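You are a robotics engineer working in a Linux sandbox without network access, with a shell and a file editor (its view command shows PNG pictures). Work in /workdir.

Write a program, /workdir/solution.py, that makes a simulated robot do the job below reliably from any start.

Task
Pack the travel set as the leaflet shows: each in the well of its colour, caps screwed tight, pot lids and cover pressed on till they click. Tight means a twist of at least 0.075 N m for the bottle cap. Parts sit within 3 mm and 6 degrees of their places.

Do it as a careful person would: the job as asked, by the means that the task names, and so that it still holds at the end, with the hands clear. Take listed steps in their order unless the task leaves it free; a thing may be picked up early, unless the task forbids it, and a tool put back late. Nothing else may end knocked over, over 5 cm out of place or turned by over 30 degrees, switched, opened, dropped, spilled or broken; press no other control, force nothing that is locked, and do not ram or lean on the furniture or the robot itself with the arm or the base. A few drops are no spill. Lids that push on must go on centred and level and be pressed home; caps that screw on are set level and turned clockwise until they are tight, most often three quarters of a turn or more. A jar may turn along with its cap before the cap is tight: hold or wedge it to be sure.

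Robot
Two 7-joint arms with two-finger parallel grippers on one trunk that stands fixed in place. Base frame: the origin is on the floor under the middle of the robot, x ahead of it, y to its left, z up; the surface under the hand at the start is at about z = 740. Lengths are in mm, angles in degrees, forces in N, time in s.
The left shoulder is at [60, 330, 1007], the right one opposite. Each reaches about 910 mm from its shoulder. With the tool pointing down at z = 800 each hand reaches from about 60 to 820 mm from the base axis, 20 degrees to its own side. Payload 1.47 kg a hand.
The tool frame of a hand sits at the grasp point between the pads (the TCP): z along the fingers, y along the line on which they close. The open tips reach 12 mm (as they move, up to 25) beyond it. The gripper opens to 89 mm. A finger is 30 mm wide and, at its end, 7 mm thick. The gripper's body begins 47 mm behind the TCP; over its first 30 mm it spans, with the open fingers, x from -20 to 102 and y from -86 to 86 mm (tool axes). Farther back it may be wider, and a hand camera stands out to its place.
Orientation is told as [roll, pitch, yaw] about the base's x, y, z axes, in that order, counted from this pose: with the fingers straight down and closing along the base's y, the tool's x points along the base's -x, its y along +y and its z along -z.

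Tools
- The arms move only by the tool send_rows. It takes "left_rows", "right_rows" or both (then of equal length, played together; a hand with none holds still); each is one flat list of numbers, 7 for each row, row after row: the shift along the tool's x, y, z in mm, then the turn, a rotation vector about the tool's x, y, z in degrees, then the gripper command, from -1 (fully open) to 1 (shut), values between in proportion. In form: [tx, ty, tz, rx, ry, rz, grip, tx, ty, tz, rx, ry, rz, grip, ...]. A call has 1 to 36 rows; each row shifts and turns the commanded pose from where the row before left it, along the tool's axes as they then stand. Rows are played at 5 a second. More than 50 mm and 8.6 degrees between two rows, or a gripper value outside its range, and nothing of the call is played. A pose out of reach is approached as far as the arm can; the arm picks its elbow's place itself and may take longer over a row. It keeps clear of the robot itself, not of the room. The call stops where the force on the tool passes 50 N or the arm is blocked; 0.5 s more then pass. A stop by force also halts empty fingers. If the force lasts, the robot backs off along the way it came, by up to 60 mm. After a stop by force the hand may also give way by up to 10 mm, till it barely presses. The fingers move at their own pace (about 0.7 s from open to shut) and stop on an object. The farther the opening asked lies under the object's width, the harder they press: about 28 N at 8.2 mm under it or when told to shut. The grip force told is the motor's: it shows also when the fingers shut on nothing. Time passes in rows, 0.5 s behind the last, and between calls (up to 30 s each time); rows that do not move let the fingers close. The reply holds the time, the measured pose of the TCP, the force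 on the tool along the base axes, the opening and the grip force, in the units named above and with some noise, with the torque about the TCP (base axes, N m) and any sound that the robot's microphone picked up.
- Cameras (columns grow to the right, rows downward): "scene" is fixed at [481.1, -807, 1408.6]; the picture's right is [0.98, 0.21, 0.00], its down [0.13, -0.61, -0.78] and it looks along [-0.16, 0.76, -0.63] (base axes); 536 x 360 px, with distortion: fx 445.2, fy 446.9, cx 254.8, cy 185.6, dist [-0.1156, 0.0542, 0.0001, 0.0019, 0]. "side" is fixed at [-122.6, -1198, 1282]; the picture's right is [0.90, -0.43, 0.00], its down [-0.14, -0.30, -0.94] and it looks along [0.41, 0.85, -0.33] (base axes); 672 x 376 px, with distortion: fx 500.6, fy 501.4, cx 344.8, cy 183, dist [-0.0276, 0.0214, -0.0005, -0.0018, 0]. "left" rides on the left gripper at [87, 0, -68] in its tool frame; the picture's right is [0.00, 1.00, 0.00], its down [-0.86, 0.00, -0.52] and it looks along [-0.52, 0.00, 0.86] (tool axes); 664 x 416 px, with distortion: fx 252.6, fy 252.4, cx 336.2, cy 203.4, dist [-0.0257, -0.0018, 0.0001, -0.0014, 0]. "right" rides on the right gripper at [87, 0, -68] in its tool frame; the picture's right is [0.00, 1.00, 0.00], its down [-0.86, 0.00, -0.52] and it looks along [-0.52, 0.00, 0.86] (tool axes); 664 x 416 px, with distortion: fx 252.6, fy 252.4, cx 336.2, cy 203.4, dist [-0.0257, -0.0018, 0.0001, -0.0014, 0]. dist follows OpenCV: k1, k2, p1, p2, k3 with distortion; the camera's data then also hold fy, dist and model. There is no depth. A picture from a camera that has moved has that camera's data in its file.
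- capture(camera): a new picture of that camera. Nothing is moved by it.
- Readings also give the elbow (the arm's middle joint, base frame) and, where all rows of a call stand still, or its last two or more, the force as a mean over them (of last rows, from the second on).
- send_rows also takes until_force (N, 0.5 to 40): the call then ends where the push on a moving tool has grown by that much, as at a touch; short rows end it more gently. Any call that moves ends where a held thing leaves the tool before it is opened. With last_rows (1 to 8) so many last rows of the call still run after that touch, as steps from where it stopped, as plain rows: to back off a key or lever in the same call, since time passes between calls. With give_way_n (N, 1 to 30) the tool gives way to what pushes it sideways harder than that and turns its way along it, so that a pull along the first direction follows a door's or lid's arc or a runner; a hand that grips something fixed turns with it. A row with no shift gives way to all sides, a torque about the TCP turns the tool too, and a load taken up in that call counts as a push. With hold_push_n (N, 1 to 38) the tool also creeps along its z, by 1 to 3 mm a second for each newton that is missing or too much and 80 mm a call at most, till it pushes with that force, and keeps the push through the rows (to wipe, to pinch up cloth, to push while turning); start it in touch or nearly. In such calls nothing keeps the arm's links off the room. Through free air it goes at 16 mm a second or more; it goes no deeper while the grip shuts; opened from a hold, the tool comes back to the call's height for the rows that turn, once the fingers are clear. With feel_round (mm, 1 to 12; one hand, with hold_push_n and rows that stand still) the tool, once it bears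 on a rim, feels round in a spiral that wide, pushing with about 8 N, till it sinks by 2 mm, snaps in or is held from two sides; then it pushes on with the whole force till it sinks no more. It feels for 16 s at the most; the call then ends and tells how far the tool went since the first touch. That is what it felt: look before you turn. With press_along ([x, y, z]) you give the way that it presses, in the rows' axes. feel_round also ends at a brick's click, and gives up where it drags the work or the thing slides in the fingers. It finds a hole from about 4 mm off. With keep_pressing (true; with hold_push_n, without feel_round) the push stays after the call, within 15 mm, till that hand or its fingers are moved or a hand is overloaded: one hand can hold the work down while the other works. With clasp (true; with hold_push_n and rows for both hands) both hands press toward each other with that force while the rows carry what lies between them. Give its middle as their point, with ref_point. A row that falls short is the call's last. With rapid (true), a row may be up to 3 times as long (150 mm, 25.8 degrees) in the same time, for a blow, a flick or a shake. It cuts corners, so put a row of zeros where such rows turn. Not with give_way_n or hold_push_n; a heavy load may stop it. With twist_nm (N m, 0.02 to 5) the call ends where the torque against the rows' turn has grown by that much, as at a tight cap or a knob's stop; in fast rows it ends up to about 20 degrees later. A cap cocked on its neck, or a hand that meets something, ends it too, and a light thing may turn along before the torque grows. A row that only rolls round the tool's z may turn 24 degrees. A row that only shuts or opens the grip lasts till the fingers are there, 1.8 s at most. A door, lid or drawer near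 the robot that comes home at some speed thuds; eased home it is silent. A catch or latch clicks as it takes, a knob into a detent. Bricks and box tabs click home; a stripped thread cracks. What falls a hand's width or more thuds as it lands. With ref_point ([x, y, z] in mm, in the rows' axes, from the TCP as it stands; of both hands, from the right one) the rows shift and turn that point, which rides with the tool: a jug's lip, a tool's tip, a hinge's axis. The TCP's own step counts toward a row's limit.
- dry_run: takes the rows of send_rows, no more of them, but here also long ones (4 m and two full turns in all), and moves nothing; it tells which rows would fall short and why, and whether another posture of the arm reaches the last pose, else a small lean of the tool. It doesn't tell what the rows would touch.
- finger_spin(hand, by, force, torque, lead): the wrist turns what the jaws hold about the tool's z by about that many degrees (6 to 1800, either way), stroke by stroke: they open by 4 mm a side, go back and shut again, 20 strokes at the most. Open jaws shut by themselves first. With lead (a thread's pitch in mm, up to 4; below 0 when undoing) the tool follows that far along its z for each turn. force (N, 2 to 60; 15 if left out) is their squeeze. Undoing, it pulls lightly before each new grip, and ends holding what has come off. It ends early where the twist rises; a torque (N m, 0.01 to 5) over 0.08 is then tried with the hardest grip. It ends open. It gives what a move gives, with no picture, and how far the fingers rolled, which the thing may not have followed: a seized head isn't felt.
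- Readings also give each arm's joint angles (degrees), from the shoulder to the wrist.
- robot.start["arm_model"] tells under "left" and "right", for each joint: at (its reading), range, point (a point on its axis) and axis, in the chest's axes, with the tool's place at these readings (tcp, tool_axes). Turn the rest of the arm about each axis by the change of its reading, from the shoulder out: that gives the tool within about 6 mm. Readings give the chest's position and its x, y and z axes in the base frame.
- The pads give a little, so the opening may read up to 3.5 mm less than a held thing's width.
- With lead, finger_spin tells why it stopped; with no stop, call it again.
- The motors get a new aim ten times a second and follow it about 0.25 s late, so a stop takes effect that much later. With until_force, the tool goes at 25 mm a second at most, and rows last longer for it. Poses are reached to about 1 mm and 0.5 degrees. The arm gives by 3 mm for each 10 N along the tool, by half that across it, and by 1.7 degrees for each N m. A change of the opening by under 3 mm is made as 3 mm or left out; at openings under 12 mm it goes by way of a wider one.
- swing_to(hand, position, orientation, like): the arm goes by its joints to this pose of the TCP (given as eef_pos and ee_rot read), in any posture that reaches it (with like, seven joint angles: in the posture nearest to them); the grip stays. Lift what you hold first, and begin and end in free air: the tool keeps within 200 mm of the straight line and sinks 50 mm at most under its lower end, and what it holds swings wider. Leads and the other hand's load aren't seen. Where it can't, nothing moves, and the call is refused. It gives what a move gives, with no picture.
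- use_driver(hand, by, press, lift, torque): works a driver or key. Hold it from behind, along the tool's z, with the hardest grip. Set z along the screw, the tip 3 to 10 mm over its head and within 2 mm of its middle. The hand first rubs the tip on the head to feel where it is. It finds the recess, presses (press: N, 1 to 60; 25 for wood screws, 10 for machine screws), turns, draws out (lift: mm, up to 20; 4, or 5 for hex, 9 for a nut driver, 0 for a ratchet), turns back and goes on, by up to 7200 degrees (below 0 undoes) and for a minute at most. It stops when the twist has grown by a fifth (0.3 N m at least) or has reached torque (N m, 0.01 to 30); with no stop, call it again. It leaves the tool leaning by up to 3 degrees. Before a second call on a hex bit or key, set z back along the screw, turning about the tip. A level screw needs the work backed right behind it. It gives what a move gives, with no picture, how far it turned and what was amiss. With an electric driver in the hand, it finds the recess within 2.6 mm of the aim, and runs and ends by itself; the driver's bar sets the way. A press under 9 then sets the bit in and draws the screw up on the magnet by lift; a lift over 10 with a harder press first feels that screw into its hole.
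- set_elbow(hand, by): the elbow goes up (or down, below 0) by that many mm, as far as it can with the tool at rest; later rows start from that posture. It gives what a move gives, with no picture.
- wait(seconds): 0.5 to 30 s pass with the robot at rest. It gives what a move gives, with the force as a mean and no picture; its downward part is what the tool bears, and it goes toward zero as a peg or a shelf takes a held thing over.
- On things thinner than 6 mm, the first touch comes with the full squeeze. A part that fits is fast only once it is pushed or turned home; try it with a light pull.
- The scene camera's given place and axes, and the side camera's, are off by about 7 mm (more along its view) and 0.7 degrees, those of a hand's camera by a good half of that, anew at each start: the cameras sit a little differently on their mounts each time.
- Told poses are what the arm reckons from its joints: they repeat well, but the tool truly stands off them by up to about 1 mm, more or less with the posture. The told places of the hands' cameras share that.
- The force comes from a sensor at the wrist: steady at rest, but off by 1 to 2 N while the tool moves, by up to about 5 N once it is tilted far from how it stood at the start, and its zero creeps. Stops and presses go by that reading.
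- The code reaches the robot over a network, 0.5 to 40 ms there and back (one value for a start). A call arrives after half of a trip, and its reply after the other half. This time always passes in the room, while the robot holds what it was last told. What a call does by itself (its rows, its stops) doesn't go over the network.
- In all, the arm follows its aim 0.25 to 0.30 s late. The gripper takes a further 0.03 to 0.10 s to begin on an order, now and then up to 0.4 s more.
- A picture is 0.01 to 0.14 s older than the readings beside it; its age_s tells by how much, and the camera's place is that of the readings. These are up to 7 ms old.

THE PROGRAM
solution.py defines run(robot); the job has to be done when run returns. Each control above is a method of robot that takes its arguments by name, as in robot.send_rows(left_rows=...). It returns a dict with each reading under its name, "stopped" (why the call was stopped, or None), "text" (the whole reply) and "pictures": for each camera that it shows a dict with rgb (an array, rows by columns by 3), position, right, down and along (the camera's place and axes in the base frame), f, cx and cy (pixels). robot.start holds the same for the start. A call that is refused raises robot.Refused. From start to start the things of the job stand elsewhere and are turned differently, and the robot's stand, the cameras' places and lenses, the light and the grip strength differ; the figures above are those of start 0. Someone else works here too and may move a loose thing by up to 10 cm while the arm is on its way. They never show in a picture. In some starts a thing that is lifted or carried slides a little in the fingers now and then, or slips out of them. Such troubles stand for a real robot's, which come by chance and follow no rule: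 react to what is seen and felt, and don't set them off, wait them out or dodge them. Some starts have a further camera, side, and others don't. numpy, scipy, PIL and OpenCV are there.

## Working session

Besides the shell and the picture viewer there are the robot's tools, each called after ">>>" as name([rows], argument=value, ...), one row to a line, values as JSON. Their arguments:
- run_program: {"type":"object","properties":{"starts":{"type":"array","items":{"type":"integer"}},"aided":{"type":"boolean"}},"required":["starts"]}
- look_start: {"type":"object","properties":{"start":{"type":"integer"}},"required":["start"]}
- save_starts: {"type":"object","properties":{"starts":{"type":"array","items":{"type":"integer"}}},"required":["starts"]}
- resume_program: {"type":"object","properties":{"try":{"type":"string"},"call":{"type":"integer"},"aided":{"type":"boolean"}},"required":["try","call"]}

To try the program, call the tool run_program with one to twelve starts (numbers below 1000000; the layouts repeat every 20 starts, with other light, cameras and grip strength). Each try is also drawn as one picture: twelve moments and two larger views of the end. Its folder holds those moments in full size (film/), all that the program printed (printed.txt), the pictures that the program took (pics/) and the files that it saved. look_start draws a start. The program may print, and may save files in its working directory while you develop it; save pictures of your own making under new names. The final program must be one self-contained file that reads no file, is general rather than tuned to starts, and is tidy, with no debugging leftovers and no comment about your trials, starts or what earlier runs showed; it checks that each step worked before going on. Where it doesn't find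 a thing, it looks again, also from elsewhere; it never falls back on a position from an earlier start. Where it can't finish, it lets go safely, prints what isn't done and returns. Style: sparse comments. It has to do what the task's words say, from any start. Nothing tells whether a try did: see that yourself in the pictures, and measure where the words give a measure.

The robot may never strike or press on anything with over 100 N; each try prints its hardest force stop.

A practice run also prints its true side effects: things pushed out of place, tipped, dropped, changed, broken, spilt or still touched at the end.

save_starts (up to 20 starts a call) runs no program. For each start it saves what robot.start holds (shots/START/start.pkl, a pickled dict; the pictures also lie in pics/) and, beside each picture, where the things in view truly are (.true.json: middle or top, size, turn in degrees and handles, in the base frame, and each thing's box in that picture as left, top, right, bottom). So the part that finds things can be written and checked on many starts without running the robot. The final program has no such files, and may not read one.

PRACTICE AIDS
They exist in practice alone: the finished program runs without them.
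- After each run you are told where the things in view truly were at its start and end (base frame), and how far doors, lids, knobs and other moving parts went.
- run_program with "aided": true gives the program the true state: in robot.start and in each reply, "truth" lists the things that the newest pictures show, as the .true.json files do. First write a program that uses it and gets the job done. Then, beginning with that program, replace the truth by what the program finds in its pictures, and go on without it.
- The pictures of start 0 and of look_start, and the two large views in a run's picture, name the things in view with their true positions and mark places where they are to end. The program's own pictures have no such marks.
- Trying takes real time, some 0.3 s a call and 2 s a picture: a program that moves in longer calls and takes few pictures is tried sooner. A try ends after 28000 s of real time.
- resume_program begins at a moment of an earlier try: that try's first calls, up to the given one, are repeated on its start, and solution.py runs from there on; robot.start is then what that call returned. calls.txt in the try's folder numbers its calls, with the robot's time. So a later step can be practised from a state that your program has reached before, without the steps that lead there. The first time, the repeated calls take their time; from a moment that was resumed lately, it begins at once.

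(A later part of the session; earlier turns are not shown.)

View /workdir/runs/056_start125/film.png

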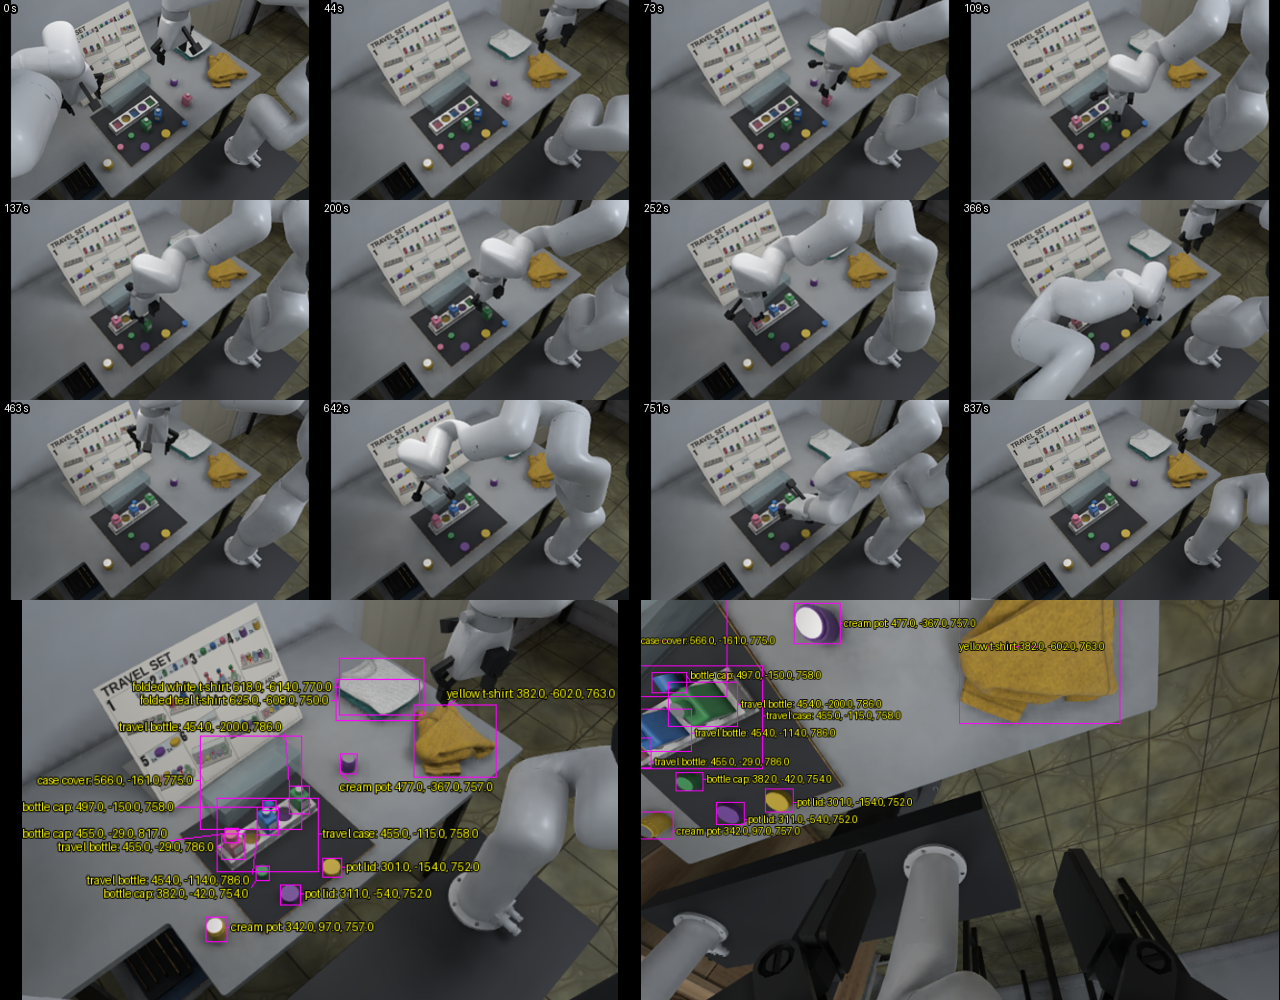

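```bash
cd /workdir && sed -n 1,400p src/d_job.py
```

```text
# ---- the job

@dataclass(eq=False)
class Part:
    shape: Shape
    colour: str = None
    well: int = 0
    base: "Part" = None
    T: np.ndarray = None
    stage: int = 0
    arm: Arm = None
    tried: tuple = ()
    doubted: np.ndarray = None
    askew: bool = False

    def __str__(self):
        return f"{self.colour} {self.shape.name}" if self.colour else self.shape.name


LOOSE, SET, DONE = range(3)

# over the part's underside: where the finger tips hold it; over the case's: where it rests when set down,
# where it ends up, and where it is stopped if it misses
GRIP_HEIGHT = {BOTTLE: 32, POT: 15, CAP: 5, LID: 2.5, COVER: 46}
SET_HEIGHT = {BOTTLE: 6, POT: 6, CAP: 68, LID: 35.2, COVER: 7.6}
HOME_HEIGHT = {BOTTLE: 6, POT: 6, CAP: 62.3, LID: 34, COVER: 6.5}
MISS_HEIGHT = {BOTTLE: 24, POT: 24, CAP: 74, LID: 41, COVER: 24}
SLIDE = {BOTTLE: 3, POT: 2.5, CAP: 1.5, LID: 1.5, COVER: 12}
WIGGLE = {BOTTLE: [1] * 2 + [-1] * 4 + [1] * 2, POT: [6] * 3 + [-6] * 6 + [6] * 3, CAP: [6] * 4,
          LID: [6] * 3 + [-6] * 6 + [6] * 3, COVER: [0.3] * 2 + [-0.3] * 4 + [0.3] * 2}
NUDGES = [(0, 0), (0, 0), (1.5, 1.5), (-1.5, -1.5), (1.5, -1.5), (-1.5, 1.5)]
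TIGHT = 0.11
FALLEN = 33
ATTEMPTS = 9


def alike(A, B, degrees):
    return (norm(turn_of(inv(A) @ B)) < degrees and between(A[:3, 2], B[:3, 2]) < degrees / 2
            and norm((A - B)[:3, 3]) < 60)


class Job:
    def __init__(self, robot):
        self.arms = [Arm(robot, "left"), Arm(robot, "right")]
        self.first_views = [arm.view(robot.start) for arm in self.arms if arm.side in robot.start["pictures"]]
        self.troubles = (Trouble, robot.Refused, ValueError, cv2.error)
        self.case = self.board = None
        self.cover = Part(COVER)
        self.parts = []

    # what is where

    def seat(self, part, heights):
        return self.case @ pose((part.well * WELL_PITCH, 0, heights[part.shape]))

    def where(self, part):
        if part.stage == LOOSE:
            return part.T
        return self.seat(part, SET_HEIGHT if part.stage == SET else HOME_HEIGHT)

    def things(self, but=(), cover=False):
        parts = [p for p in self.parts + [self.cover] * cover if p not in but and p.T is not None]
        held = {arm.part: arm.at @ arm.in_hand for arm in self.arms if arm.part}
        return [(p.shape, held[p] if p in held else self.where(p)) for p in parts]

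    def surroundings(self, part):
        things = self.things([part], cover=True) + [(CASE, self.case)]
        return np.vstack([apply(T, shape.skin) for shape, T in things])

    def props(self, part):
        """What a part could lean on: the other things and the board's rim."""
        rim = BOARD.skin[np.any(abs(BOARD.skin[:, :2]) > BOARD.skin[:, :2].max(0) - 1, 1)]
        return cKDTree(np.vstack([self.surroundings(part), apply(self.board, rim)]))

    def obstacles(self, part):
        """Points on the other things, and on the leaflet, which leans back behind the board and the part."""
        foot = max(self.board[0, 3] + 165, apply(part.T, part.shape.skin)[:, 0].max() + 15)
        leaflet = [[foot + z * 0.72, self.board[1, 3] + y, TABLE + z]
                   for z in range(0, 270, 8) for y in range(-330, 331, 10)]
        return np.vstack([self.surroundings(part), leaflet])

    def ground(self, points):
        def over(shape, T):
            return np.all(abs(apply(inv(T), points)[..., :2]) < shape.pieces[0].max(0)[:2] + 2, -1)

        return np.where(over(CASE, self.case), FLOOR + CASE.height, np.where(over(BOARD, self.board), FLOOR, TABLE))

    def other(self, arm):
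        return self.arms[arm is self.arms[0]]

    def overview(self, yaws=(100, 180, 270), shift=0):
        views = []
        for arm in sorted(self.arms, key=lambda a: a.sign * a.at[1, 3]):
            arm.opening = arm.opening if arm.part else WIDEST
            arm.travel(tool((400 + shift, 190 * arm.sign - 40, 1040), yaws[0] * arm.sign), 12)
        for arm in self.arms:
            for yaw in yaws:
                views += arm.look_from(tool((400 + shift, 190 * arm.sign - 40, 1040), yaw * arm.sign))
        return views

    def close_views(self, arm, middle, slants=((270, 20), (180, 10), (90, 20), (90, -20)), distance=230):
        self.other(arm).park()
        views = []
        for yaw, pitch in slants:
            turn = pose(turn=(0, 0, yaw * arm.sign)) @ pose(turn=(0, pitch, 0)) @ FLIP
            views += arm.look_from(shifted(turn, middle - apply(turn, (87 - 0.33 * distance, 0, 0.94 * distance - 68))))
        return views

    def set_up(self, shift):
        """Finds the case, calibrates both cameras on it, reads its wells' colours and finds the parts."""
        for arm in self.arms:
            arm.camera.mount = np.eye(4)
        views = self.first_views * (shift == 0) + self.overview(shift=shift)
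        found = find_case(views)
        if found.score < 0.4:
            raise Trouble("the case wasn't found")
        for arm in self.arms:
            close = self.close_views(arm, apply(found.T, (0, 0, 24)))
            if len(close) < 2:
                raise Trouble(f"the {arm.side} camera can't be brought to the case")
            own = [v for v in views if v.camera is arm.camera] + close
            fitted = calibrate(arm.camera, own, found.T)
            if not fitted.good:
                raise Trouble("the case couldn't be measured")
            balance(arm.camera, own, fitted.T)
            views += close
        self.case = fitted.T
        self.board = find_board(views).T
        colours = well_colours(views, self.case)
        if len(set(colours)) < 5:
            raise Trouble("the wells' colours couldn't be told")
        for shape, top, wells in ((BOTTLE, CAP, (-2, 0, 2)), (POT, LID, (-1, 1))):
            bases = [Part(shape, colours[i + 2], i) for i in wells]
            self.parts += bases + [Part(top, p.colour, p.well, p) for p in bases]
        self.find_loose(views)

    def find_loose(self, views):
        loose = [part for part in self.parts if part.stage == LOOSE]
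        for part in loose:
            if part.T is not None:
                found = fit(part.shape, part.colour, views, part.T, LEVEL, (4, 3, 2), self.things([part]))
                part.T = found.T if found.score > 0.75 else None
        for part in loose:
            if part.T is None:
                self.search(part, views)
        if self.cover.stage == LOOSE:
            self.search(self.cover, views)

    def search(self, part, views):
        """Looks for a part on the table, then on the case."""
        if part is self.cover:
            return self.search_cover(views)
        shape, others, props = part.shape, self.things([part]), self.props(part)
        found = find_part(views, shape, part.colour, others + [(CASE, self.case)], self.board, props)
        if found.score < 0.8 and self.is_due(part):
            fits = [fit(shape, part.colour, views, self.seat(part, heights), sigmas, (5, 4, 3, 2), others,
                        sunk=22 if heights is SET_HEIGHT and shape.foil else 0)
                    for heights, sigmas in ((SET_HEIGHT, SEATED), (SET_HEIGHT, FREE), (MISS_HEIGHT, FREE))]
            if fits[0].good and stands(shape, part.colour, views, fits[0].T) and not part.askew:
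                part.stage = DONE if shape.foil else SET
                if self.sits(part, views):
                    return
                part.stage = LOOSE
            top = FLOOR + CASE.height
            fits += [fallen(shape, part.colour, views, spot, top, others, props)
                     for spot in part_spots(views, part.colour, shape, others, top)]
            on_case = max(fits[1:], key=score_of)
            found = on_case if leans(shape, on_case, found, props) else found
        apart = all(norm(s.middle(T) - shape.middle(found.T)) > 12 for s, T in others)
        part.T = found.T if found.good and apart else None

    def search_cover(self, views):
        cover, found = self.cover, find_cover(views)
        seat = self.seat(cover, SET_HEIGHT)
        if self.is_due(cover):
            fits = [fit(COVER, None, views, shifted(seat, (0, 0, z)), FREE, (8, 5, 3, 2)) for z in (0, 18, 50)]
            found = max(found, *fits, key=score_of)
        off_seat = norm(COVER.middle(found.T) - COVER.middle(seat))
        if found.score < 0.4:
            cover.T = None
        elif off_seat > 30:
            cover.T = closed_end_up(views, found.T)
        else:
            cover.T = found.T
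            if off_seat < 10 and leaning(found.T) < 4 and not cover.askew:
                cover.stage = SET

    def is_due(self, part):
        return part is next((p for p in self.parts + [self.cover] if p.stage != DONE), None)

    def survey(self, attempt=0):
        views = self.overview(((100, 180, 270), (290, 210, 130, 50))[attempt % 2], (0, 70, -70)[attempt % 3])
        self.measure_case(views)
        self.find_loose(views)

    def packed(self):
        """What stands in each filled well, as one shape, with its colour and its pose in the case."""
        stacks = {}
        for part in self.parts:
            if part.stage != LOOSE:
                base = inv(self.case) @ self.where(part.base or part)
                height = self.where(part)[2, 3] - (self.case @ base)[2, 3]
                shape = stacked(part.base.shape, part.shape, height) if part.base else part.shape
                stacks[part.well] = (shape, part.colour, base)
        return list(stacks.values())

    def measure_case(self, views, search=True):
        others = self.things([p for p in self.parts if p.stage != LOOSE])
        fits = [fit(CASE, None, views, self.case, [5, 5, 0.03, 0.01, 0.01, 3], reaches, others, riders=self.packed())
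                for reaches in ((2.5, 2, 1.5), (8, 5, 3, 1.5))]
        found = max(fits, key=score_of)
        seen = score_of(found) > 0.5
        if not seen and search:
            found = find_case(views)
            flipped = found.T @ pose(turn=(0, 0, 180))
            known, self.case = self.case, min((found.T, flipped), key=lambda T: between(T[:3, 0], self.case[:3, 0]))
            if self.measure_case(views, False):
                return True
            self.case = known
            return False
        if seen:
            self.case = raised(found.T, FLOOR)
        return seen

    def see_case(self, arm, hand_of):
        """Takes the hand over the case, following the case if that was moved. Gives the view from there."""
        self.other(arm).park()
        unmoved = False
        for _ in range(4):
            arm.travel(hand_of())
            view = arm.look()
            if arm.part:
                self.check_hold(arm, view)
            if self.measure_case([view], False) or unmoved:
                return view
            before, high = self.case, shifted(arm.at, (0, 0, 120))
            views = arm.look_from(high) + arm.look_from(tool(high[:3, 3], arm.neutral(high)))
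            seen = self.measure_case(views) or self.measure_case(self.overview())
            unmoved = seen and norm((self.case - before)[:3, 3]) < 2
            self.other(arm).park()
        raise Trouble("the case was lost from view")

    # taking

    @staticmethod
    def top_grips(part):
        """Poses of the hand on an upright part, each with the width that it grips and a cost."""
        shape, T = part.shape, part.T
        for turn in range(0, 360, {BOTTLE: 90, COVER: 180}.get(shape, 15)):
            width = 30 if shape is BOTTLE and turn % 180 else shape.width
            grip = (0, 0, GRIP_HEIGHT[shape] + tip_length(width))
            yield standing(T[:3, 3], yaw_of(T) + turn, T[:3, 2]) @ pose(grip) @ FLIP, width, 0

    def slanted_grips(self, part, offsets=range(-8, 9, 2), by_its_ends=False):
        """The same for a fallen part: a hand that leans one way can set it down leaning the other way."""
        shape, T = part.shape, part.T
        level = T[:3, 1] if shape is BOTTLE else unit(np.cross(T[:3, 2], UP) + T[:3, 1] / 1000)
        sides = [(apply(pose(turn=T[:3, 2] * turn), level), 30 if shape is BOTTLE and turn % 180 else shape.width)
                 for turn in range(0, 360, 90 if shape is BOTTLE else 30)]
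        sides += [(T[:3, 2], shape.height), (-T[:3, 2], shape.height)] * by_its_ends
        for (side, width), pitch in itertools.product(sides, (PITCHES[0], -15, 0, 25, 40, PITCHES[1])):
            if abs(side[2]) < 0.3:
                frame = frame_of(shape.middle(T), side, unit(side * side[2] - UP)) @ pose(turn=(0, pitch, 0))
                tip, hold = self.best_tip(part, frame, width, offsets)
                hand = frame @ pose(tip - (0, 0, tip_length(width)))
                if hold > 4 and apply(hand, BODY)[:, 2].min() > FLOOR + 2:
                    yield hand, width, 20 + 40 * resting_pitch(inv(hand) @ T)[1] + abs(pitch) / 10 - hold / 2

    def best_tip(self, part, frame, width, offsets):
        """Where the pads cover most of a part's side without meeting the ground, now or when it is set down."""
        held = inv(frame) @ part.T
        body = part.shape.pieces[0]
        line = apply(held, box((0,), (0,), np.arange(0.5, body[:, 2].max())))
        down = pose(turn=(0, resting_pitch(held)[0], 0))[2, :3]
        tips = box(offsets, (0,), np.arange(-12, 11))
        corners = tips[:, None] + box((-15, 15), (-width / 2 - 12, width / 2 + 12), (0,))
        world = apply(frame, corners)
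        clear = (world[..., 2] - self.ground(world)).min(1) > 1.5
        clear &= (corners @ down).max(1) < (apply(held, body) @ down).max() + 1.5
        under = line - tips[:, None]
        depth = -3 if abs(held[1, 2]) > 0.7 else -0.5
        covered = np.sum((abs(under[..., 0]) < 14) & (under[..., 2] < depth) & (under[..., 2] > -32), 1)
        hold = (np.minimum(covered, 14) + covered / 20 - abs(tips[:, 0]) / 10) * clear
        return tips[np.argmax(hold)], hold.max()

    def grasps(self, part):
        """Ways to take a part, the best first: the arm, its pose, the part's width and the opening."""
        tilt = leaning(part.T)
        grips = list(self.top_grips(part)) if tilt < FALLEN else []
        if tilt > 5 and part is not self.cover:
            grips += self.slanted_grips(part)
        yield from self.rated(part, grips)
        if part is not self.cover:
            hemmed_in = [grip for offset in (-10, -5, 0, 5, 10) for grip in self.slanted_grips(part, (offset,), True)]
            yield from self.rated(part, hemmed_in)

    def rated(self, part, grips):
        obstacles, options = self.obstacles(part), []
        for (hand, width, extra), margin in itertools.product(grips, (7, 4)):
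            half = width / 2
            tips = box((-15, 0, 15), (-half - margin - 7, -half, half, half + margin + 7), (tip_length(width),))
            tips = apply(hand, tips)
            lift = max(np.max(self.ground(tips) + 1.5 - tips[:, 2]), 0)
            lifted = hand @ pose((0, 0, -lift))
            gap = hand_gap(lifted, width + 2 * margin, obstacles)
            extra += 4 * sum(alike(T, hand, 40) for T in part.tried) + 2 * lift - min(gap, 8) - margin / 2
            for arm in self.arms:
                wrist, far = abs(arm.wrist_at(hand)), norm(apply(hand, (0, 0, -200))[:2] - arm.shoulder)
                cost = extra + wrist / 60 + far / 100 + (max(wrist - 130, 0) + max(260 - far, far - 650, 0)) / 3
                if gap > 0.5 and wrist < 165 and lift < 0.6 * part.shape.height:
                    options.append((cost, arm, lifted, width, width + 2 * margin))
        return [option[1:] for option in sorted(options, key=lambda option: option[0])]

    def choose(self, options):
        """The first option whose arm can reach its pose and rise from it."""
        refused = {arm: [] for arm in self.arms}
        for option in options:
            arm, hand = option[:2]
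            if len(refused[arm]) < 20 and not any(alike(T, hand, 25) for T in refused[arm]):
                self.other(arm).park()
                if arm.reaches(arm.route(self.above(hand)) + [hand, shifted(hand, (0, 0, 120))]):
                    return option
                refused[arm].append(hand)
        raise Trouble("no hand can get there")

    @staticmethod
    def above(hand):
        return hand @ pose((0, 0, -45))

    def recheck(self, part, view, refine=False):
        """Checks in a close view that a loose part is still there. A new search that finds it there settles it."""
        shape, others = part.shape, self.things([part])
        found = fit(shape, part.colour, [view], part.T, sliding(shape) if refine else LEVEL, (5, 3, 2, 1.5), others)
        if part is self.cover:  # this view shows too little of its ends
            along = part.T[:3, 0]
            found.T = shifted(found.T, along * ((part.T - found.T)[:3, 3] @ along))
        elif refine and leaning(part.T) > 3:
            rest = settle(shape, part.colour, [view], part.T, self.board, others)
            found = rest if score_of(rest) > max(score_of(found) + 0.05, 0.85) else found
        shift = norm((found.T - part.T)[:3, 3])
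        if found.score < (0.55 if shift < 4 else 0.85) or found.count < 20 or shift > 7:
            before, part.doubted = part.doubted, shape.middle(part.T)
            if before is None or norm(before - part.doubted) > 3:
                raise Trouble(f"the {part} isn't where it was")
        elif refine or shift > 2.5:
            part.T = found.T

    def approach(self, part, refine):
        """Takes a hand over a part and gives the grasp that goes with what it sees from there."""
        for _ in range(3):
            arm, hand = self.choose(self.grasps(part))[:2]
            arm.opening = WIDEST
            arm.travel(self.above(hand))
            self.recheck(part, arm.look(), refine)
            for option in self.grasps(part):
                if option[0] is arm and alike(option[1], hand, 14):
                    return option
        raise Trouble(f"there is no room round the {part}")

    def pick(self, part):
        upright = leaning(part.T) < FALLEN
        arm, hand, width, opening = self.approach(part, upright and part is not self.cover)
        arm.opening = opening
        part.tried += (hand,)
        if arm.feel(hand, part.shape.height - GRIP_HEIGHT[part.shape] + 4 if upright else 25) > 2.5:
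            raise Trouble(f"the fingers met something at the {part}")
        arm.take(part, width)
        part.askew = False
        self.level_in_hand(arm)
        if upright:
            self.learn_hold(arm)
        arm.move(shifted(arm.aim, (0, 0, 20)), step=10)

    @staticmethod
    def level_in_hand(arm):
        """The flat pads turn what they hold so that it lies along them."""
        shape, T = arm.part.shape, arm.in_hand
        if abs(T[1, 2]) > 0.7:
            return
        frame = frame_of(shape.middle(T), (0, 1, 0), unit(T[:3, 2] * [1, 0, 1]))
        quarters = 0 if shape in ROUND else round(yaw_of(inv(frame) @ T) / 90)
        arm.in_hand = frame @ pose((0, 0, -shape.height / 2), (0, 0, 90 * quarters))

    # setting down

    def learn_hold(self, arm):
        """Measures where the part is between the fingers while it still rests, and notes how it appears there."""
        part, view = arm.part, arm.look()
        found = fit(part.shape, part.colour, [view], arm.at @ arm.in_hand, [3, 0.1, 0.03, 0.03, 0.03, 0.03],
                    (4, 2, 1), axes=arm.at)
        if found.good and part.shape is not COVER:
            arm.in_hand = inv(arm.at) @ found.T
        arm.seen_in_hand = self.in_fingers(arm, view)

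    @staticmethod
    def in_fingers(arm, view):
        """Fits the held part across the line of sight; along that line one view tells too little."""
        part, T = arm.part, arm.at @ arm.in_hand
```

```bash
cd /workdir && sed -n 400,770p src/d_job.py
```

```text
        part, T = arm.part, arm.at @ arm.in_hand
        ray = unit(part.shape.middle(T) - view.eye)
        axes = frame_of((0, 0, 0), arm.at[:3, 1], ray)
        tilt = 3 if part.shape is BOTTLE else 0.03
        found = fit(part.shape, part.colour, [view], T, [5, 0.1, 0.03, 0.03, tilt, 0.03], (6, 3, 2, 1), axes=axes)
        found.T = inv(arm.at) @ found.T
        return found

    def check_hold(self, arm, view):
        before, now = arm.seen_in_hand, self.in_fingers(arm, view)
        corners = np.vstack(arm.part.shape.pieces)
        slid = norm(apply(now.T, corners) - apply(before.T, corners), axis=1).max()
        if slid > SLIDE[arm.part.shape] or now.score < 0.35 * before.score:
            raise Trouble(f"the {arm.part} slid in the fingers")

    def hand_for(self, arm, seat):
        hands = [seat @ pose(turn=(0, 0, turn)) @ inv(arm.in_hand) for turn in (0, 180)]
        return min(hands, key=lambda T: abs(arm.wrist_at(T)))

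    def base_offset(self, part, view):
        """How far the bottle or pot stands from the middle of its well."""
        if not part.base:
            return np.zeros(3)
        home = self.where(part.base)
        found = fit(part.base.shape, part.colour, [view], home, [3, 3, 0.03, 0.03, 0.03, 2], (3, 2, 1.5),
                    self.things([part.base]), sunk=22)
        return (found.T - home)[:3, 3] * [1, 1, 0] * found.good

    def put_in(self, part):
        arm, shape = part.arm, part.shape
        depth = (80 if shape is COVER else MISS_HEIGHT[shape]) - SET_HEIGHT[shape]
        arm.rise()
        self.check_hold(arm, arm.look())
        for nudge in NUDGES[:2 if shape is COVER else None]:
            view = self.see_case(arm, lambda: self.hand_for(arm, self.seat(part, SET_HEIGHT)))
            seat = shifted(self.seat(part, SET_HEIGHT) @ pose((*nudge, 0)), self.base_offset(part, view))
            hand = self.hand_for(arm, seat)
            tips = apply(hand, np.vstack(hand_pieces(arm.width)))[:, 2].min()
            short = max(self.case[2, 3] + 25.2 - tips, -2)
            arm.sounds.clear()
            if arm.feel(hand, depth + 3, -short, 1.2) > depth + 4 or shape is COVER and arm.at[2, 3] > hand[2, 3] + 25:
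                raise Trouble(f"something is in the way of the {part}")
            if self.work_in(arm, hand[2, 3] + (2.2 if part.base else 9)) or part.base and self.has_caught(arm):
                arm.release()
                part.stage = DONE if shape in (BOTTLE, POT) else SET
                arm.rise()
                return
        raise Trouble(f"the {part} doesn't go in")

    @staticmethod
    def work_in(arm, low_enough):
        """Pushes and twists lightly, so that the chamfers lead a part that has met the rim."""
        push = 4 if arm.part.shape is COVER else 6
        for turns in ([0] * 6, WIGGLE[arm.part.shape]):
            if arm.at[2, 3] > low_enough:
                arm.send([arm.row(turn=(0, 0, turn)) for turn in turns], hold_push_n=push)
        went_in = arm.at[2, 3] <= low_enough
        arm.relax()
        return went_in

    def has_caught(self, arm):
        """Whether a cap or lid that seems too high is on all the same: then its base comes up with it."""
        down = arm.aim
        arm.move(shifted(down, (0, 0, 10)), step=5)
        if self.sits(arm.part.base, [arm.look()]):
            return False
        arm.feel(down, 3, 1, 1.2)
        return True

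    def sits(self, part, views):
        """Whether the views show the part where its stage says that it is."""
        seat = self.where(part.base or part)
        if part.base:
            below = part.base.shape
            return coloured(views, part.colour, apply(seat, disc(0.8 * below.foil, below.height))) > 0.8
        found = fit(part.shape, part.colour, views, seat, SEATED, (4, 3, 2), self.things([part]), sunk=22)
        return found.score > 0.5 and found.count > 12 and norm((found.T - seat)[:3, 3]) < 3

    def confirm(self, part):
        """Looks whether the part is in its place. The clear cover is left to touch and ear."""
        def shown(views, search):
            return self.measure_case(views, search) and (part is self.cover or self.sits(part, views))

        if shown([part.arm.look()], False):
            return
        views = self.close_views(part.arm, part.shape.middle(self.where(part)), distance=180)
        if not shown(views, True) and part is not self.cover:
            part.stage = LOOSE
            raise Trouble(f"the {part} isn't in its place")

    # closing

    def screw(self, cap):
        arm, turned = cap.arm, 0.0
        view = self.see_case(arm, lambda: self.hand_at(arm, self.seat(cap, SET_HEIGHT), GRIP_HEIGHT[CAP] + 1, 25, 110))
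        seat = shifted(self.seat(cap, SET_HEIGHT), self.base_offset(cap, view))
        for stroke in range(8):
            hand = self.hand_at(arm, seat, GRIP_HEIGHT[CAP] + 1 - min(turned / 120, 5.7), 25, 110)
            arm.opening = 35
            if stroke:
                arm.move(hand)
            elif arm.feel(hand, 15) > 2.5:
                raise Trouble(f"the fingers met something at the {cap}")
            zero = arm.moment[2]
            arm.grip(0)
            if abs(arm.width - 24) > 3.5:
                cap.stage = LOOSE
                raise Trouble(f"the fingers missed the {cap}")
            tight = self.twist(arm, (zero + arm.moment[2]) / 2)
            turned += 110 - arm.wrist_at(arm.at)
            arm.relax()
            arm.grip(35)
            if tight:
                break
        else:
            raise Trouble(f"the {cap} doesn't get tight")
        cap.askew = turned < 400 and self.touch_top(cap)[1] > 3
        cap.stage = LOOSE if cap.askew else DONE
        arm.rise()
        if cap.askew:
            raise Trouble(f"the {cap} is cocked")

    @staticmethod
    def twist(arm, zero):
        """One stroke of the wrist, pushing down so that the case stays; true once the cap is tight."""
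        arm.send([arm.row()] * 2, hold_push_n=8)
        slack = 3
        while (room := arm.wrist_at(arm.at) + 110) > (10 if slack > 2 else -30) and -arm.sign * arm.wrist < 160:
            if slack > 2:
                if not arm.send([arm.row(turn=(0, 0, 10))] * int(room / 10), hold_push_n=8, twist_nm=0.04):
                    break
                slack = 0
            turn = 1.5 if arm.moment[2] - zero > 0.06 else 4
            arm.send([arm.row(turn=(0, 0, turn))] + [arm.row()] * 3, hold_push_n=12)
            twists = [arm.moment[2] - zero]
            while len(twists) < 3 and np.mean(twists) > TIGHT:
                arm.send([arm.row()] * 2, hold_push_n=12)
                twists.append(arm.moment[2] - zero)
            if np.mean(twists) > TIGHT:
                return True
            slack = slack + 1 if twists[0] < 0.035 else 0
        return False

    @staticmethod
    def hand_at(arm, T, height, opening, wrist):
        place = apply(T, (0, 0, height + tip_length(opening)))
        return tool(place, arm.neutral(pose(place)) + wrist)

    def touch_top(self, part):
        """Sets the finger tips on a part. Gives the hand's pose once the part is home, and how far off that is."""
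        arm, shape = part.arm, part.shape
        arm.opening = 30 if shape is COVER else 12
        top = self.seat(part, HOME_HEIGHT) @ pose((0, 0, shape.height + tip_length(arm.opening)))
        hand = min((top @ pose(turn=(0, 0, turn)) @ FLIP for turn in (0, 180)), key=lambda T: abs(arm.wrist_at(T)))
        self.other(arm).park()
        arm.travel(shifted(hand, (0, 0, 30)))
        return hand, arm.feel(hand, MISS_HEIGHT[shape] - HOME_HEIGHT[shape] + 3, 3, 1.5)

    def press(self, part):
        arm, (hand, high) = part.arm, self.touch_top(part)
        zero = arm.force[2]
        for _ in range(30 if -2.5 < high < (11 if part is self.cover else 3.7) else 0):
            if arm.clicked() and arm.at[2, 3] - hand[2, 3] < 2 or arm.force[2] - zero > 34:
                break
            back = inv(arm.at) @ raised(hand, arm.at[2, 3])
            arm.send([arm.row(back[:3, 3] * 0.7 + [0, 0, 2], turn_of(back) * 0.5), arm.row(), arm.row()])
        part.askew = not arm.clicked()
        part.stage = LOOSE if part.askew else DONE
        arm.relax()
        arm.rise()
        if part.askew:
            raise Trouble(f"the {part} didn't click")

    # standing things up

    def study(self, part):
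        middle = part.shape.middle(part.T)
        arm = min(self.arms, key=lambda a: norm(middle[:2] - a.shoulder))
        arm.opening = WIDEST
        slants = [(270, 0), (180, -8), (180, 48), (90, 0), (20, -10)]
        if part.shape in (CAP, LID):  # these show which end is hollow
            slants[0], slants[3] = (270, -22), (90, -22)
        views = self.close_views(arm, middle, slants, 300 if part is self.cover else 220)
        self.measure_case(views, False)
        self.search(part, views)

    def free_spots(self, arm):
        """Poses in which the hand can set its load down on the board, well away from the other things."""
        part, obstacles = arm.part, self.obstacles(arm.part)
        nearest = cKDTree(obstacles[:, :2])
        pitch, quarters = resting_pitch(arm.in_hand)
        spots = apply(self.board, box(np.arange(-130, 131, 10), np.arange(-130, 131, 10), (6,)))
        lane = box(np.arange(-120, 121, 20), (-15, 15), (0,))
        options = []
        for turn in range(0, 360, 90):
            level = tool((0, 0, 0), yaw_of(self.board) + turn)
            hand = level @ pose(turn=(0, pitch, 0))
            held = hand @ arm.in_hand
            hand = shifted(hand, (*-part.shape.middle(held)[:2], -part.shape.lowest(held)))
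            skin = apply(hand @ arm.in_hand, part.shape.skin)[:, :2]
            feet = spots[:, None, :2] + skin[::len(skin) // 150 + 1]
            room = nearest.query(feet)[0].min(1)
            edge = (BOARD.pieces[0].max(0)[:2] - abs((feet - self.board[:2, 3]) @ self.board[:2, :2])).min((1, 2))
            far = norm(spots[:, :2] - (370, self.board[1, 3]), axis=1)
            cost = far / 20 - np.minimum(room, 45) - 3 * np.minimum(edge, 10)
            if quarters:
                cost -= np.minimum(nearest.query(spots[:, None, :2] + apply(level, lane)[:, :2])[0].min(1), 45) / 2
            for i in np.flatnonzero((room > 10) & (edge > 0)):
                T = shifted(hand, spots[i])
                options.append((cost[i] + abs(arm.wrist_at(T)) / 30 + max(abs(arm.wrist_at(T)) - 130, 0), T))
        for _, T in sorted(options, key=lambda option: option[0])[:600]:
            if hand_gap(T, arm.width + 10, obstacles) > 4:
                yield arm, T

    def set_aside(self, arm):
        """Sets what the hand holds down on a free spot, as near to upright as the hand can turn it."""
        part, hand = arm.part, self.choose(self.free_spots(arm))[1]
        arm.travel(hand)
        if arm.feel(hand, 30 + arm.droop, 10, 1.5, -UP) > 10:
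            arm.send(arm.rows(arm.path([hand], 2.5)), until_force=10)
        arm.relax()
        arm.release()
        arm.rise()
        if leaning(hand @ FLIP) < 30 and leaning(part.T) < FALLEN and part is not self.cover:
            part.T = standing((*part.T[:2, 3], FLOOR), yaw_of(part.T))
            found = fit(part.shape, part.colour, [arm.look()], part.T, LEVEL, (12, 8, 5, 3, 2), self.things([part]))
            if found.good:
                part.T = found.T
                return
        self.study(part)

    def hand_over_cover(self):
        """Turns the cover by a quarter: one hand lifts it by its sides, the other takes it by what is to be up."""
        cover, T = self.cover, self.cover.T
        on_side = leaning(T) < 135
        (width, depth), taken = ((81, 26), (58, 37)) if on_side else ((58, 37), (81, 26))
        obstacles, options = self.obstacles(cover), []
        for arm in self.arms:
            for toward in [T[:3, 2]] if on_side else [T[:3, 1], -T[:3, 1]]:
                heading = np.degrees(np.arctan2(toward[1], toward[0])) - 90 * arm.sign
                hand = tool(COVER.middle(T) + (0, 0, depth), heading) @ pose((60, 0, 0))
                if hand_gap(hand, min(width + 14, WIDEST), obstacles) > 0:
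                    options.append((arm, hand))
        giver, hand = self.choose(sorted(options, key=lambda o: abs(o[0].wrist_at(o[1]))))
        giver.opening = WIDEST
        giver.travel(self.above(hand))
        self.recheck(cover, giver.look())
        giver.opening = min(width + 14, WIDEST)
        if giver.feel(hand, 24) > 4:
            raise Trouble("the fingers met something at the cover")
        giver.take(cover, width)
        giver.move(shifted(giver.aim, (0, 0, 30)), step=10)
        taker, meeting = self.other(giver), np.array([400.0, -20.0, 930.0])
        slant = pose(turn=(-45 * giver.sign, 0, 0))
        offer = shifted(slant @ tool((0, 0, 0), 180), meeting) @ pose((60, 0, -depth))
        fetch = shifted(inv(slant) @ tool((0, 0, 0), 180), meeting) @ pose((0, 0, -taken[1]))
        giver.move(raised(giver.aim, 940), tool(meeting + (60, 0, 10), 180), offer)
        try:
            taker.opening = min(taken[0] + 20, WIDEST)
            taker.move(tool((400, 260 * taker.sign, 1040), 180), fetch @ pose((0, 0, -90)))
            giver.send([giver.row()])
            cover.T = giver.at @ giver.in_hand
            if taker.feel(fetch, 30) > 6:
                raise Trouble("the fingers met something at the cover")
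            taker.take(cover, taken[0])
        finally:
            done = giver if taker.part else taker
            done.release(20)
            done.move(done.aim @ pose((0, 0, -75)), step=15)
            done.move(tool((400, 280 * done.sign, 1020), 180))
            self.other(done).move(tool(meeting + (0, 0, 30), 180))
        if on_side:
            self.level_in_hand(taker)
        self.set_aside(taker)

    def fetch(self, part):
        """Takes a loose part up; one that doesn't come to sit square in the fingers is first stood on the board."""
        if part.T is not None and (part is self.cover or leaning(part.T) >= FALLEN):
            self.study(part)
        for _ in range(5):
            if part.stage != LOOSE:
                return
            if part.T is None:
                raise Trouble(f"the {part} wasn't found")
            tilt = leaning(part.T)
            if part is self.cover and tilt >= FALLEN:
                self.hand_over_cover()
                continue
            flat = tilt < 2 and abs(part.T[2, 3] - self.ground(part.T[:3, 3])) < 3
            self.pick(part)
            held = part.arm.in_hand
            deep = GRIP_HEIGHT[part.shape] + tip_length(part.arm.width) - held[2, 3]
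            square = leaning(FLIP @ held) < 3 and max(abs(held[0, 3]), deep) < 4.5
            if tilt < FALLEN and square and (flat or part.shape.foil):
                return
            self.set_aside(part.arm)
        raise Trouble(f"the {part} couldn't be stood up")

    # the whole

    def pack(self, part):
        if part.stage == LOOSE:
            self.fetch(part)
        if part.stage == LOOSE:
            self.put_in(part)
            self.confirm(part)
        if part.stage == SET:
            part.arm = part.arm or self.arms[0]
            (self.screw if part.shape is CAP else self.press)(part)
            if part is not self.cover:
                self.confirm(part)

    def let_go(self):
        for arm in self.arms:
            arm.relax()
            if arm.part:
                arm.droop = np.ptp(arm.part.shape.skin, axis=0).max() / 2
            else:
                arm.grip(max(arm.opening, arm.width + 10))
            arm.rise()
        for arm in self.arms:
            if arm.part:
                self.set_aside(arm)

    def complete(self, part):
        for attempt in range(ATTEMPTS):
            try:
                if attempt:
                    self.let_go()
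                    part.T = None
                    self.survey(attempt - 1)
                return self.pack(part)
            except self.troubles as trouble:
                print(trouble)
        raise Trouble(f"gave up on the {part}")

    def work(self):
        for shift in (0, 80, -60, 30):
            try:
                self.set_up(shift)
                break
            except self.troubles as trouble:
                print(trouble)
        else:
            raise Trouble("gave up on the case")
        for part in self.parts + [self.cover]:
            self.complete(part)

    def withdraw(self):
        for step in [self.let_go] * 2 + [arm.park for arm in self.arms]:
            try:
                step()
            except self.troubles as trouble:
                print(trouble)


def run(robot):
    job = Job(robot)
    try:
        job.work()
    except job.troubles as trouble:
        print(trouble)
    job.withdraw()
    left = [str(part) for part in job.parts + [job.cover] if part.stage != DONE]
    print("Not done: " + (", ".join(left) if job.parts else "nothing is packed") if left else "The set is packed.")
```

```bash
cd /workdir && cat src/a_geo.py src/c_arm.py
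```

```text
"""Packs the travel set: bottles, caps, pots, lids and cover, seen through the hand cameras."""
import itertools
from dataclasses import dataclass
from functools import cached_property

import cv2
import numpy as np
from numpy.linalg import inv, norm
from scipy.spatial import ConvexHull, cKDTree
from scipy.spatial.transform import Rotation

UP = np.array([0.0, 0.0, 1.0])
TABLE = 740.0
FLOOR = TABLE + 6.0
WIDEST = 88.8


# ---- geometry

def pose(place=(0, 0, 0), turn=(0, 0, 0)):
    T = np.eye(4)
    T[:3, :3] = cv2.Rodrigues(np.radians(np.asarray(turn, float)))[0]
    T[:3, 3] = place
    return T


def apply(T, points):
    return np.asarray(points, float) @ T[:3, :3].T + T[:3, 3]


def turn_of(T):
    return Rotation.from_matrix(T[:3, :3]).as_rotvec(degrees=True)


def unit(v):
    return v / (norm(v, axis=-1, keepdims=True) + 1e-12)


def wrap(angle, period=360):
    return (angle + period / 2) % period - period / 2


def between(a, b):
    return np.degrees(np.arctan2(norm(np.cross(a, b)), np.dot(a, b)))


def swing(a, b):
    """The shortest turn that takes direction a to b."""
    return pose(turn=unit(np.cross(a, b)) * between(a, b))


def standing(place, yaw=0.0, up=UP):
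    return pose(place) @ swing(UP, up) @ pose(turn=(0, 0, yaw))


def yaw_of(T):
    level = swing(T[:3, 2], UP) @ T
    return np.degrees(np.arctan2(level[1, 0], level[0, 0]))


def leaning(T):
    return between(T[:3, 2], UP)


def frame_of(place, y, z):
    T = pose(place)
    T[:3, :3] = np.stack([np.cross(y, z), y, z], 1)
    return T


def shifted(T, by):
    return pose(by) @ T


def turned_about(T, point, turn):
    return pose(point, turn) @ shifted(T, -point)


def raised(T, z):
    return shifted(T, (0, 0, z - T[2, 3]))


FLIP = np.diag([-1.0, 1.0, -1.0, 1.0])


def tool(place, yaw=0.0, up=UP):
    """A tool pose whose fingers point against up."""
    return standing(place, yaw, up) @ FLIP


def tip_length(opening):
    """How far the finger tips reach beyond the TCP; the fingers swing on 55 mm links."""
    return np.sqrt(55 ** 2 - (opening / 2 - 8.9) ** 2) - 30.0


def solve(residuals, sigmas, scale, rounds=3, x=None):
    """Robust Gauss-Newton fit with a prior of zero on each unknown."""
    sigmas = np.asarray(sigmas, float)
    x = np.zeros(len(sigmas)) if x is None else x
    for i in range(rounds):
        r = residuals(x)
        J = np.stack([(residuals(x + e) - r) / 1e-3 for e in np.eye(len(x)) * 1e-3], 1)
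        w = (1 + (r / scale) ** 2) ** (-2.0 if i else -1.0)
        x = x - np.linalg.solve(J.T @ (J * w[:, None]) + np.diag(sigmas ** -2), J.T @ (w * r) + x / sigmas ** 2)
    return x, residuals(x)


# ---- arms

CLEAR = FLOOR + 100
BODY = np.vstack([box((-37, 105), (-55, 55), (-47,)), box((-62,), (-20, 20), (-72,))])
PITCHES = (-35, 55)  # how far a hand near the table may lean, with its camera down and up


class Trouble(Exception):
    """A step didn't work; it may be tried again after a new look."""


class Arm:
    def __init__(self, robot, side):
        self.robot, self.side = robot, side
        self.sign = 1 if side == "left" else -1
        self.shoulder = np.array([60.0, 330.0 * self.sign])
        self.camera = Camera()
        self.opening = WIDEST
        self.part = None
        self.in_hand = self.seen_in_hand = self.held_width = None
        self.droop = 0.0  # how much lower than reckoned its load may hang
        self.sounds = []
        self.read(robot.start)
        self.aim = self.at

    def read(self, reply):
        self.at = pose(reply[self.side + "_eef_pos"])
        self.at[:3, :3] = Rotation.from_euler("xyz", reply[self.side + "_ee_rot"], degrees=True).as_matrix()
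        self.at = self.at @ FLIP
        self.width = reply[self.side + "_grip_width"]
        self.force = np.array(reply[self.side + "_contact_force"])
        self.moment = np.array(reply[self.side + "_moment"])
        self.wrist = reply[self.side + "_joint angles"][6]
        self.sounds += [line for line in reply.get("text", "").splitlines() if line.startswith("heard")]

    def clicked(self):
        return any("snap" in sound or "click" in sound for sound in self.sounds)

    def neutral(self, T):
        """The yaw at which the wrist is in the middle of its range."""
        d = T[:2, 3] - self.shoulder
        return np.degrees(np.arctan2(d[1], d[0])) + 180 * self.sign

    def wrist_at(self, T):
        return wrap(yaw_of(T @ FLIP) - self.neutral(T))

    def path(self, targets, step=45.0, turn=8.0):
        """Poses along straight lines; the hand turns the way round that its wrist allows."""
        poses, A = [], self.aim
        now = self.neutral(A) + self.sign * self.wrist
        yaw = now + wrap(yaw_of(A @ FLIP) - now)
        for B in targets:
            by = self.neutral(B) + self.wrist_at(B) - yaw
            if abs(wrap(by)) < 20:
                by = wrap(by)
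            for n in itertools.count(int(max(norm(B[:3, 3] - A[:3, 3]) / step, abs(by) / turn)) + 1):
                mixes = [(A + (B - A) * s, yaw + by * s) for s in np.arange(1, n + 1) / n]
                leg = [tool(mix[:3, 3], angle, -unit(mix[:3, 2])) for mix, angle in mixes]
                if all(norm(turn_of(inv(P) @ Q)) < turn for P, Q in zip([A] + leg, leg)):
                    break
            poses += leg
            A, yaw = B, yaw + by
        return poses

    def row(self, shift=(0, 0, 0), turn=(0, 0, 0)):
        return [*shift, *turn, float(np.clip(1 - 2 * self.opening / WIDEST, -1, 1))]

    def rows(self, poses):
        steps = [inv(A) @ B for A, B in zip([self.aim] + poses, poses)]
        return [self.row(D[:3, 3], turn_of(D)) for D in steps]

    def send(self, rows, **options):
        """Plays rows, and tells why they were stopped, if they were."""
        for i in range(0, len(rows), 36):
            reply = self.robot.send_rows(**{self.side + "_rows": np.ravel(rows[i:i + 36]).tolist()}, **options)
            self.read(reply)
            for row in rows[i:i + 36]:
                self.aim = self.aim @ pose(row[:3], row[3:6])
            if reply["stopped"]:
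                self.aim = self.at
            if self.part and (self.width < self.held_width - 5 or "left the tool" in (reply["stopped"] or "")):
                part, self.part = self.part, None
                part.T = None
                raise Trouble(f"the {part} slipped out of the fingers")
            if reply["stopped"]:
                return reply["stopped"]
        return None

    def reaches(self, targets):
        rows = self.rows(self.path(targets, 150, 30))
        reply = self.robot.dry_run(**{self.side + "_rows": np.ravel(rows[:36]).tolist()})
        return "fall short" not in reply["text"]

    def error(self, T):
        return norm(T[:3, 3] - self.at[:3, 3]), norm(turn_of(inv(self.at) @ T))

    def move(self, *targets, step=45.0, within=2.0):
        """Goes through free air."""
        for _ in range(3):
            stopped = self.send(self.rows(self.path(targets, step)) + [self.row()])
            targets = targets[-1:]
            shift, turn = self.error(targets[0])
            if shift > 2 or turn > 1:
                self.aim = self.at
            if shift < within and turn < 0.6 * within:
                return
            if stopped and norm(self.force) > 5:
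                raise Trouble(f"the {self.side} arm was stopped on its way")
        if shift > within + 2 or turn > within + 1:
            raise Trouble(f"the {self.side} arm can't reach its place")

    def feel(self, T, free, beyond=0.0, step=2.5, way=None):
        """Comes down on T along the fingers, slowly over the last free mm, and goes on till it touches.

        The joints have some play, so the aim is corrected on the way. Tells how much of the way was left.
        """
        way, bias = T[:3, 2] if way is None else way, np.zeros(3)
        for height in (free + 10, free + 6, free + 3, free):
            rows = self.rows(self.path([shifted(T, bias - way * height)], 25))
            stopped = self.send(rows + [self.row()], **({"until_force": 7} if len(rows) > 1 else {}))
            off = (self.at - T)[:3, 3]
            aside = off - way * (off @ way)
            if norm(aside) > 4 or off @ way < -height - 4:
                if stopped or height < free + 5:
                    raise Trouble(f"the {self.side} arm was stopped on its way")
                self.aim = self.at
            elif norm(aside) > 0.3:
                bias -= 0.6 * aside
        self.send(self.rows(self.path([shifted(T, bias + way * beyond)], step)), until_force=3.5)
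        return (T - self.at)[:3, 3] @ way

    def grip(self, opening):
        self.opening = min(opening, WIDEST)
        self.send([self.row()])

    def take(self, part, width):
        self.grip(0)
        if abs(self.width - width + 1) > 4:
            raise Trouble(f"the fingers missed the {part}")
        self.part, self.held_width, part.arm = part, self.width, self
        self.droop = part.shape.height / 4
        self.in_hand = inv(self.at) @ part.T
        self.in_hand[1, 3] -= part.shape.middle(self.in_hand)[1]

    def release(self, margin=5):
        if self.part:
            self.part.T = self.at @ self.in_hand
        self.part = None
        self.grip(self.width + 2 * margin)

    def relax(self):
        """Takes the push off the tool."""
        for _ in range(5):
            if self.force[2] < 1.5:
                break
            self.send([self.row((0, 0, -0.4 * self.force[2] - 0.3)), self.row(), self.row()])
        self.aim = self.at

    def over(self, T):
        """The pose over T at which the hand and its load are above everything on the table."""
        lowest = apply(T, np.vstack([*hand_pieces(self.width), BODY]))[:, 2].min()
        if self.part:
            lowest = min(lowest, self.part.shape.lowest(T @ self.in_hand) - self.droop)
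        return shifted(T, (0, 0, max(CLEAR - lowest, 0)))

    def route(self, T):
        return [self.over(self.aim), self.over(T)]

    def travel(self, T, within=2.0):
        self.move(*self.route(T), within=within)

    def rise(self):
        self.move(self.over(self.aim), step=25, within=5)

    def park(self):
        rest = tool((310, 480 * self.sign, 1020), 200 * self.sign)
        if self.error(rest)[0] > 20:
            self.travel(rest, 10)

    def view(self, reply):
        return View(reply["pictures"][self.side], self.camera, self.at, self.width)

    def look(self):
        reply = self.robot.capture(camera=self.side)
        return self.view(reply)

    def look_from(self, T):
        """A view from there, in a list; the list is empty where the arm can't go there."""
        if not self.reaches(self.route(T)):
            return []
        self.travel(T, 12)
        return [self.look()]


def hand_gap(hand, opening, points):
    """How far the hand stays from the points."""
    half, tip = opening / 2, tip_length(opening)
    p = apply(inv(hand), points[norm(points - hand[:3, 3], axis=1) < 220])
    blocks = [(-15, 15, half + 7, tip), (-15, 15, half + 13, tip - 8), (-20, 20, half + 25, tip - 36),
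              (-20, 20, half + 43, tip - 52), (-37, 105, 55, -47), (-62, 0, 20, -72)]
    gap = 50.0
    for back, front, side, end in blocks:
        out = np.c_[np.maximum(back - p[:, 0], p[:, 0] - front), abs(p[:, 1]) - side, p[:, 2] - end]
        gap = min(gap, np.min(norm(np.maximum(out, 0), axis=1) + np.minimum(out.max(1), 0), initial=gap))
    return gap


def resting_pitch(in_hand):
    """How the hand must lean to set down what it holds, and how many quarter turns from upright that then is."""
    up = in_hand[:3, 2]
    if abs(up[1]) > 0.7:
        return 0.0, 1
    for quarters in (0, 1, -1, 2):
        pitch = wrap(np.degrees(np.arctan2(up[0], -up[2])) + 90 * quarters)
        if PITCHES[0] - 8 < pitch < PITCHES[1] + 8:
            return np.clip(pitch, *PITCHES), abs(quarters)
```

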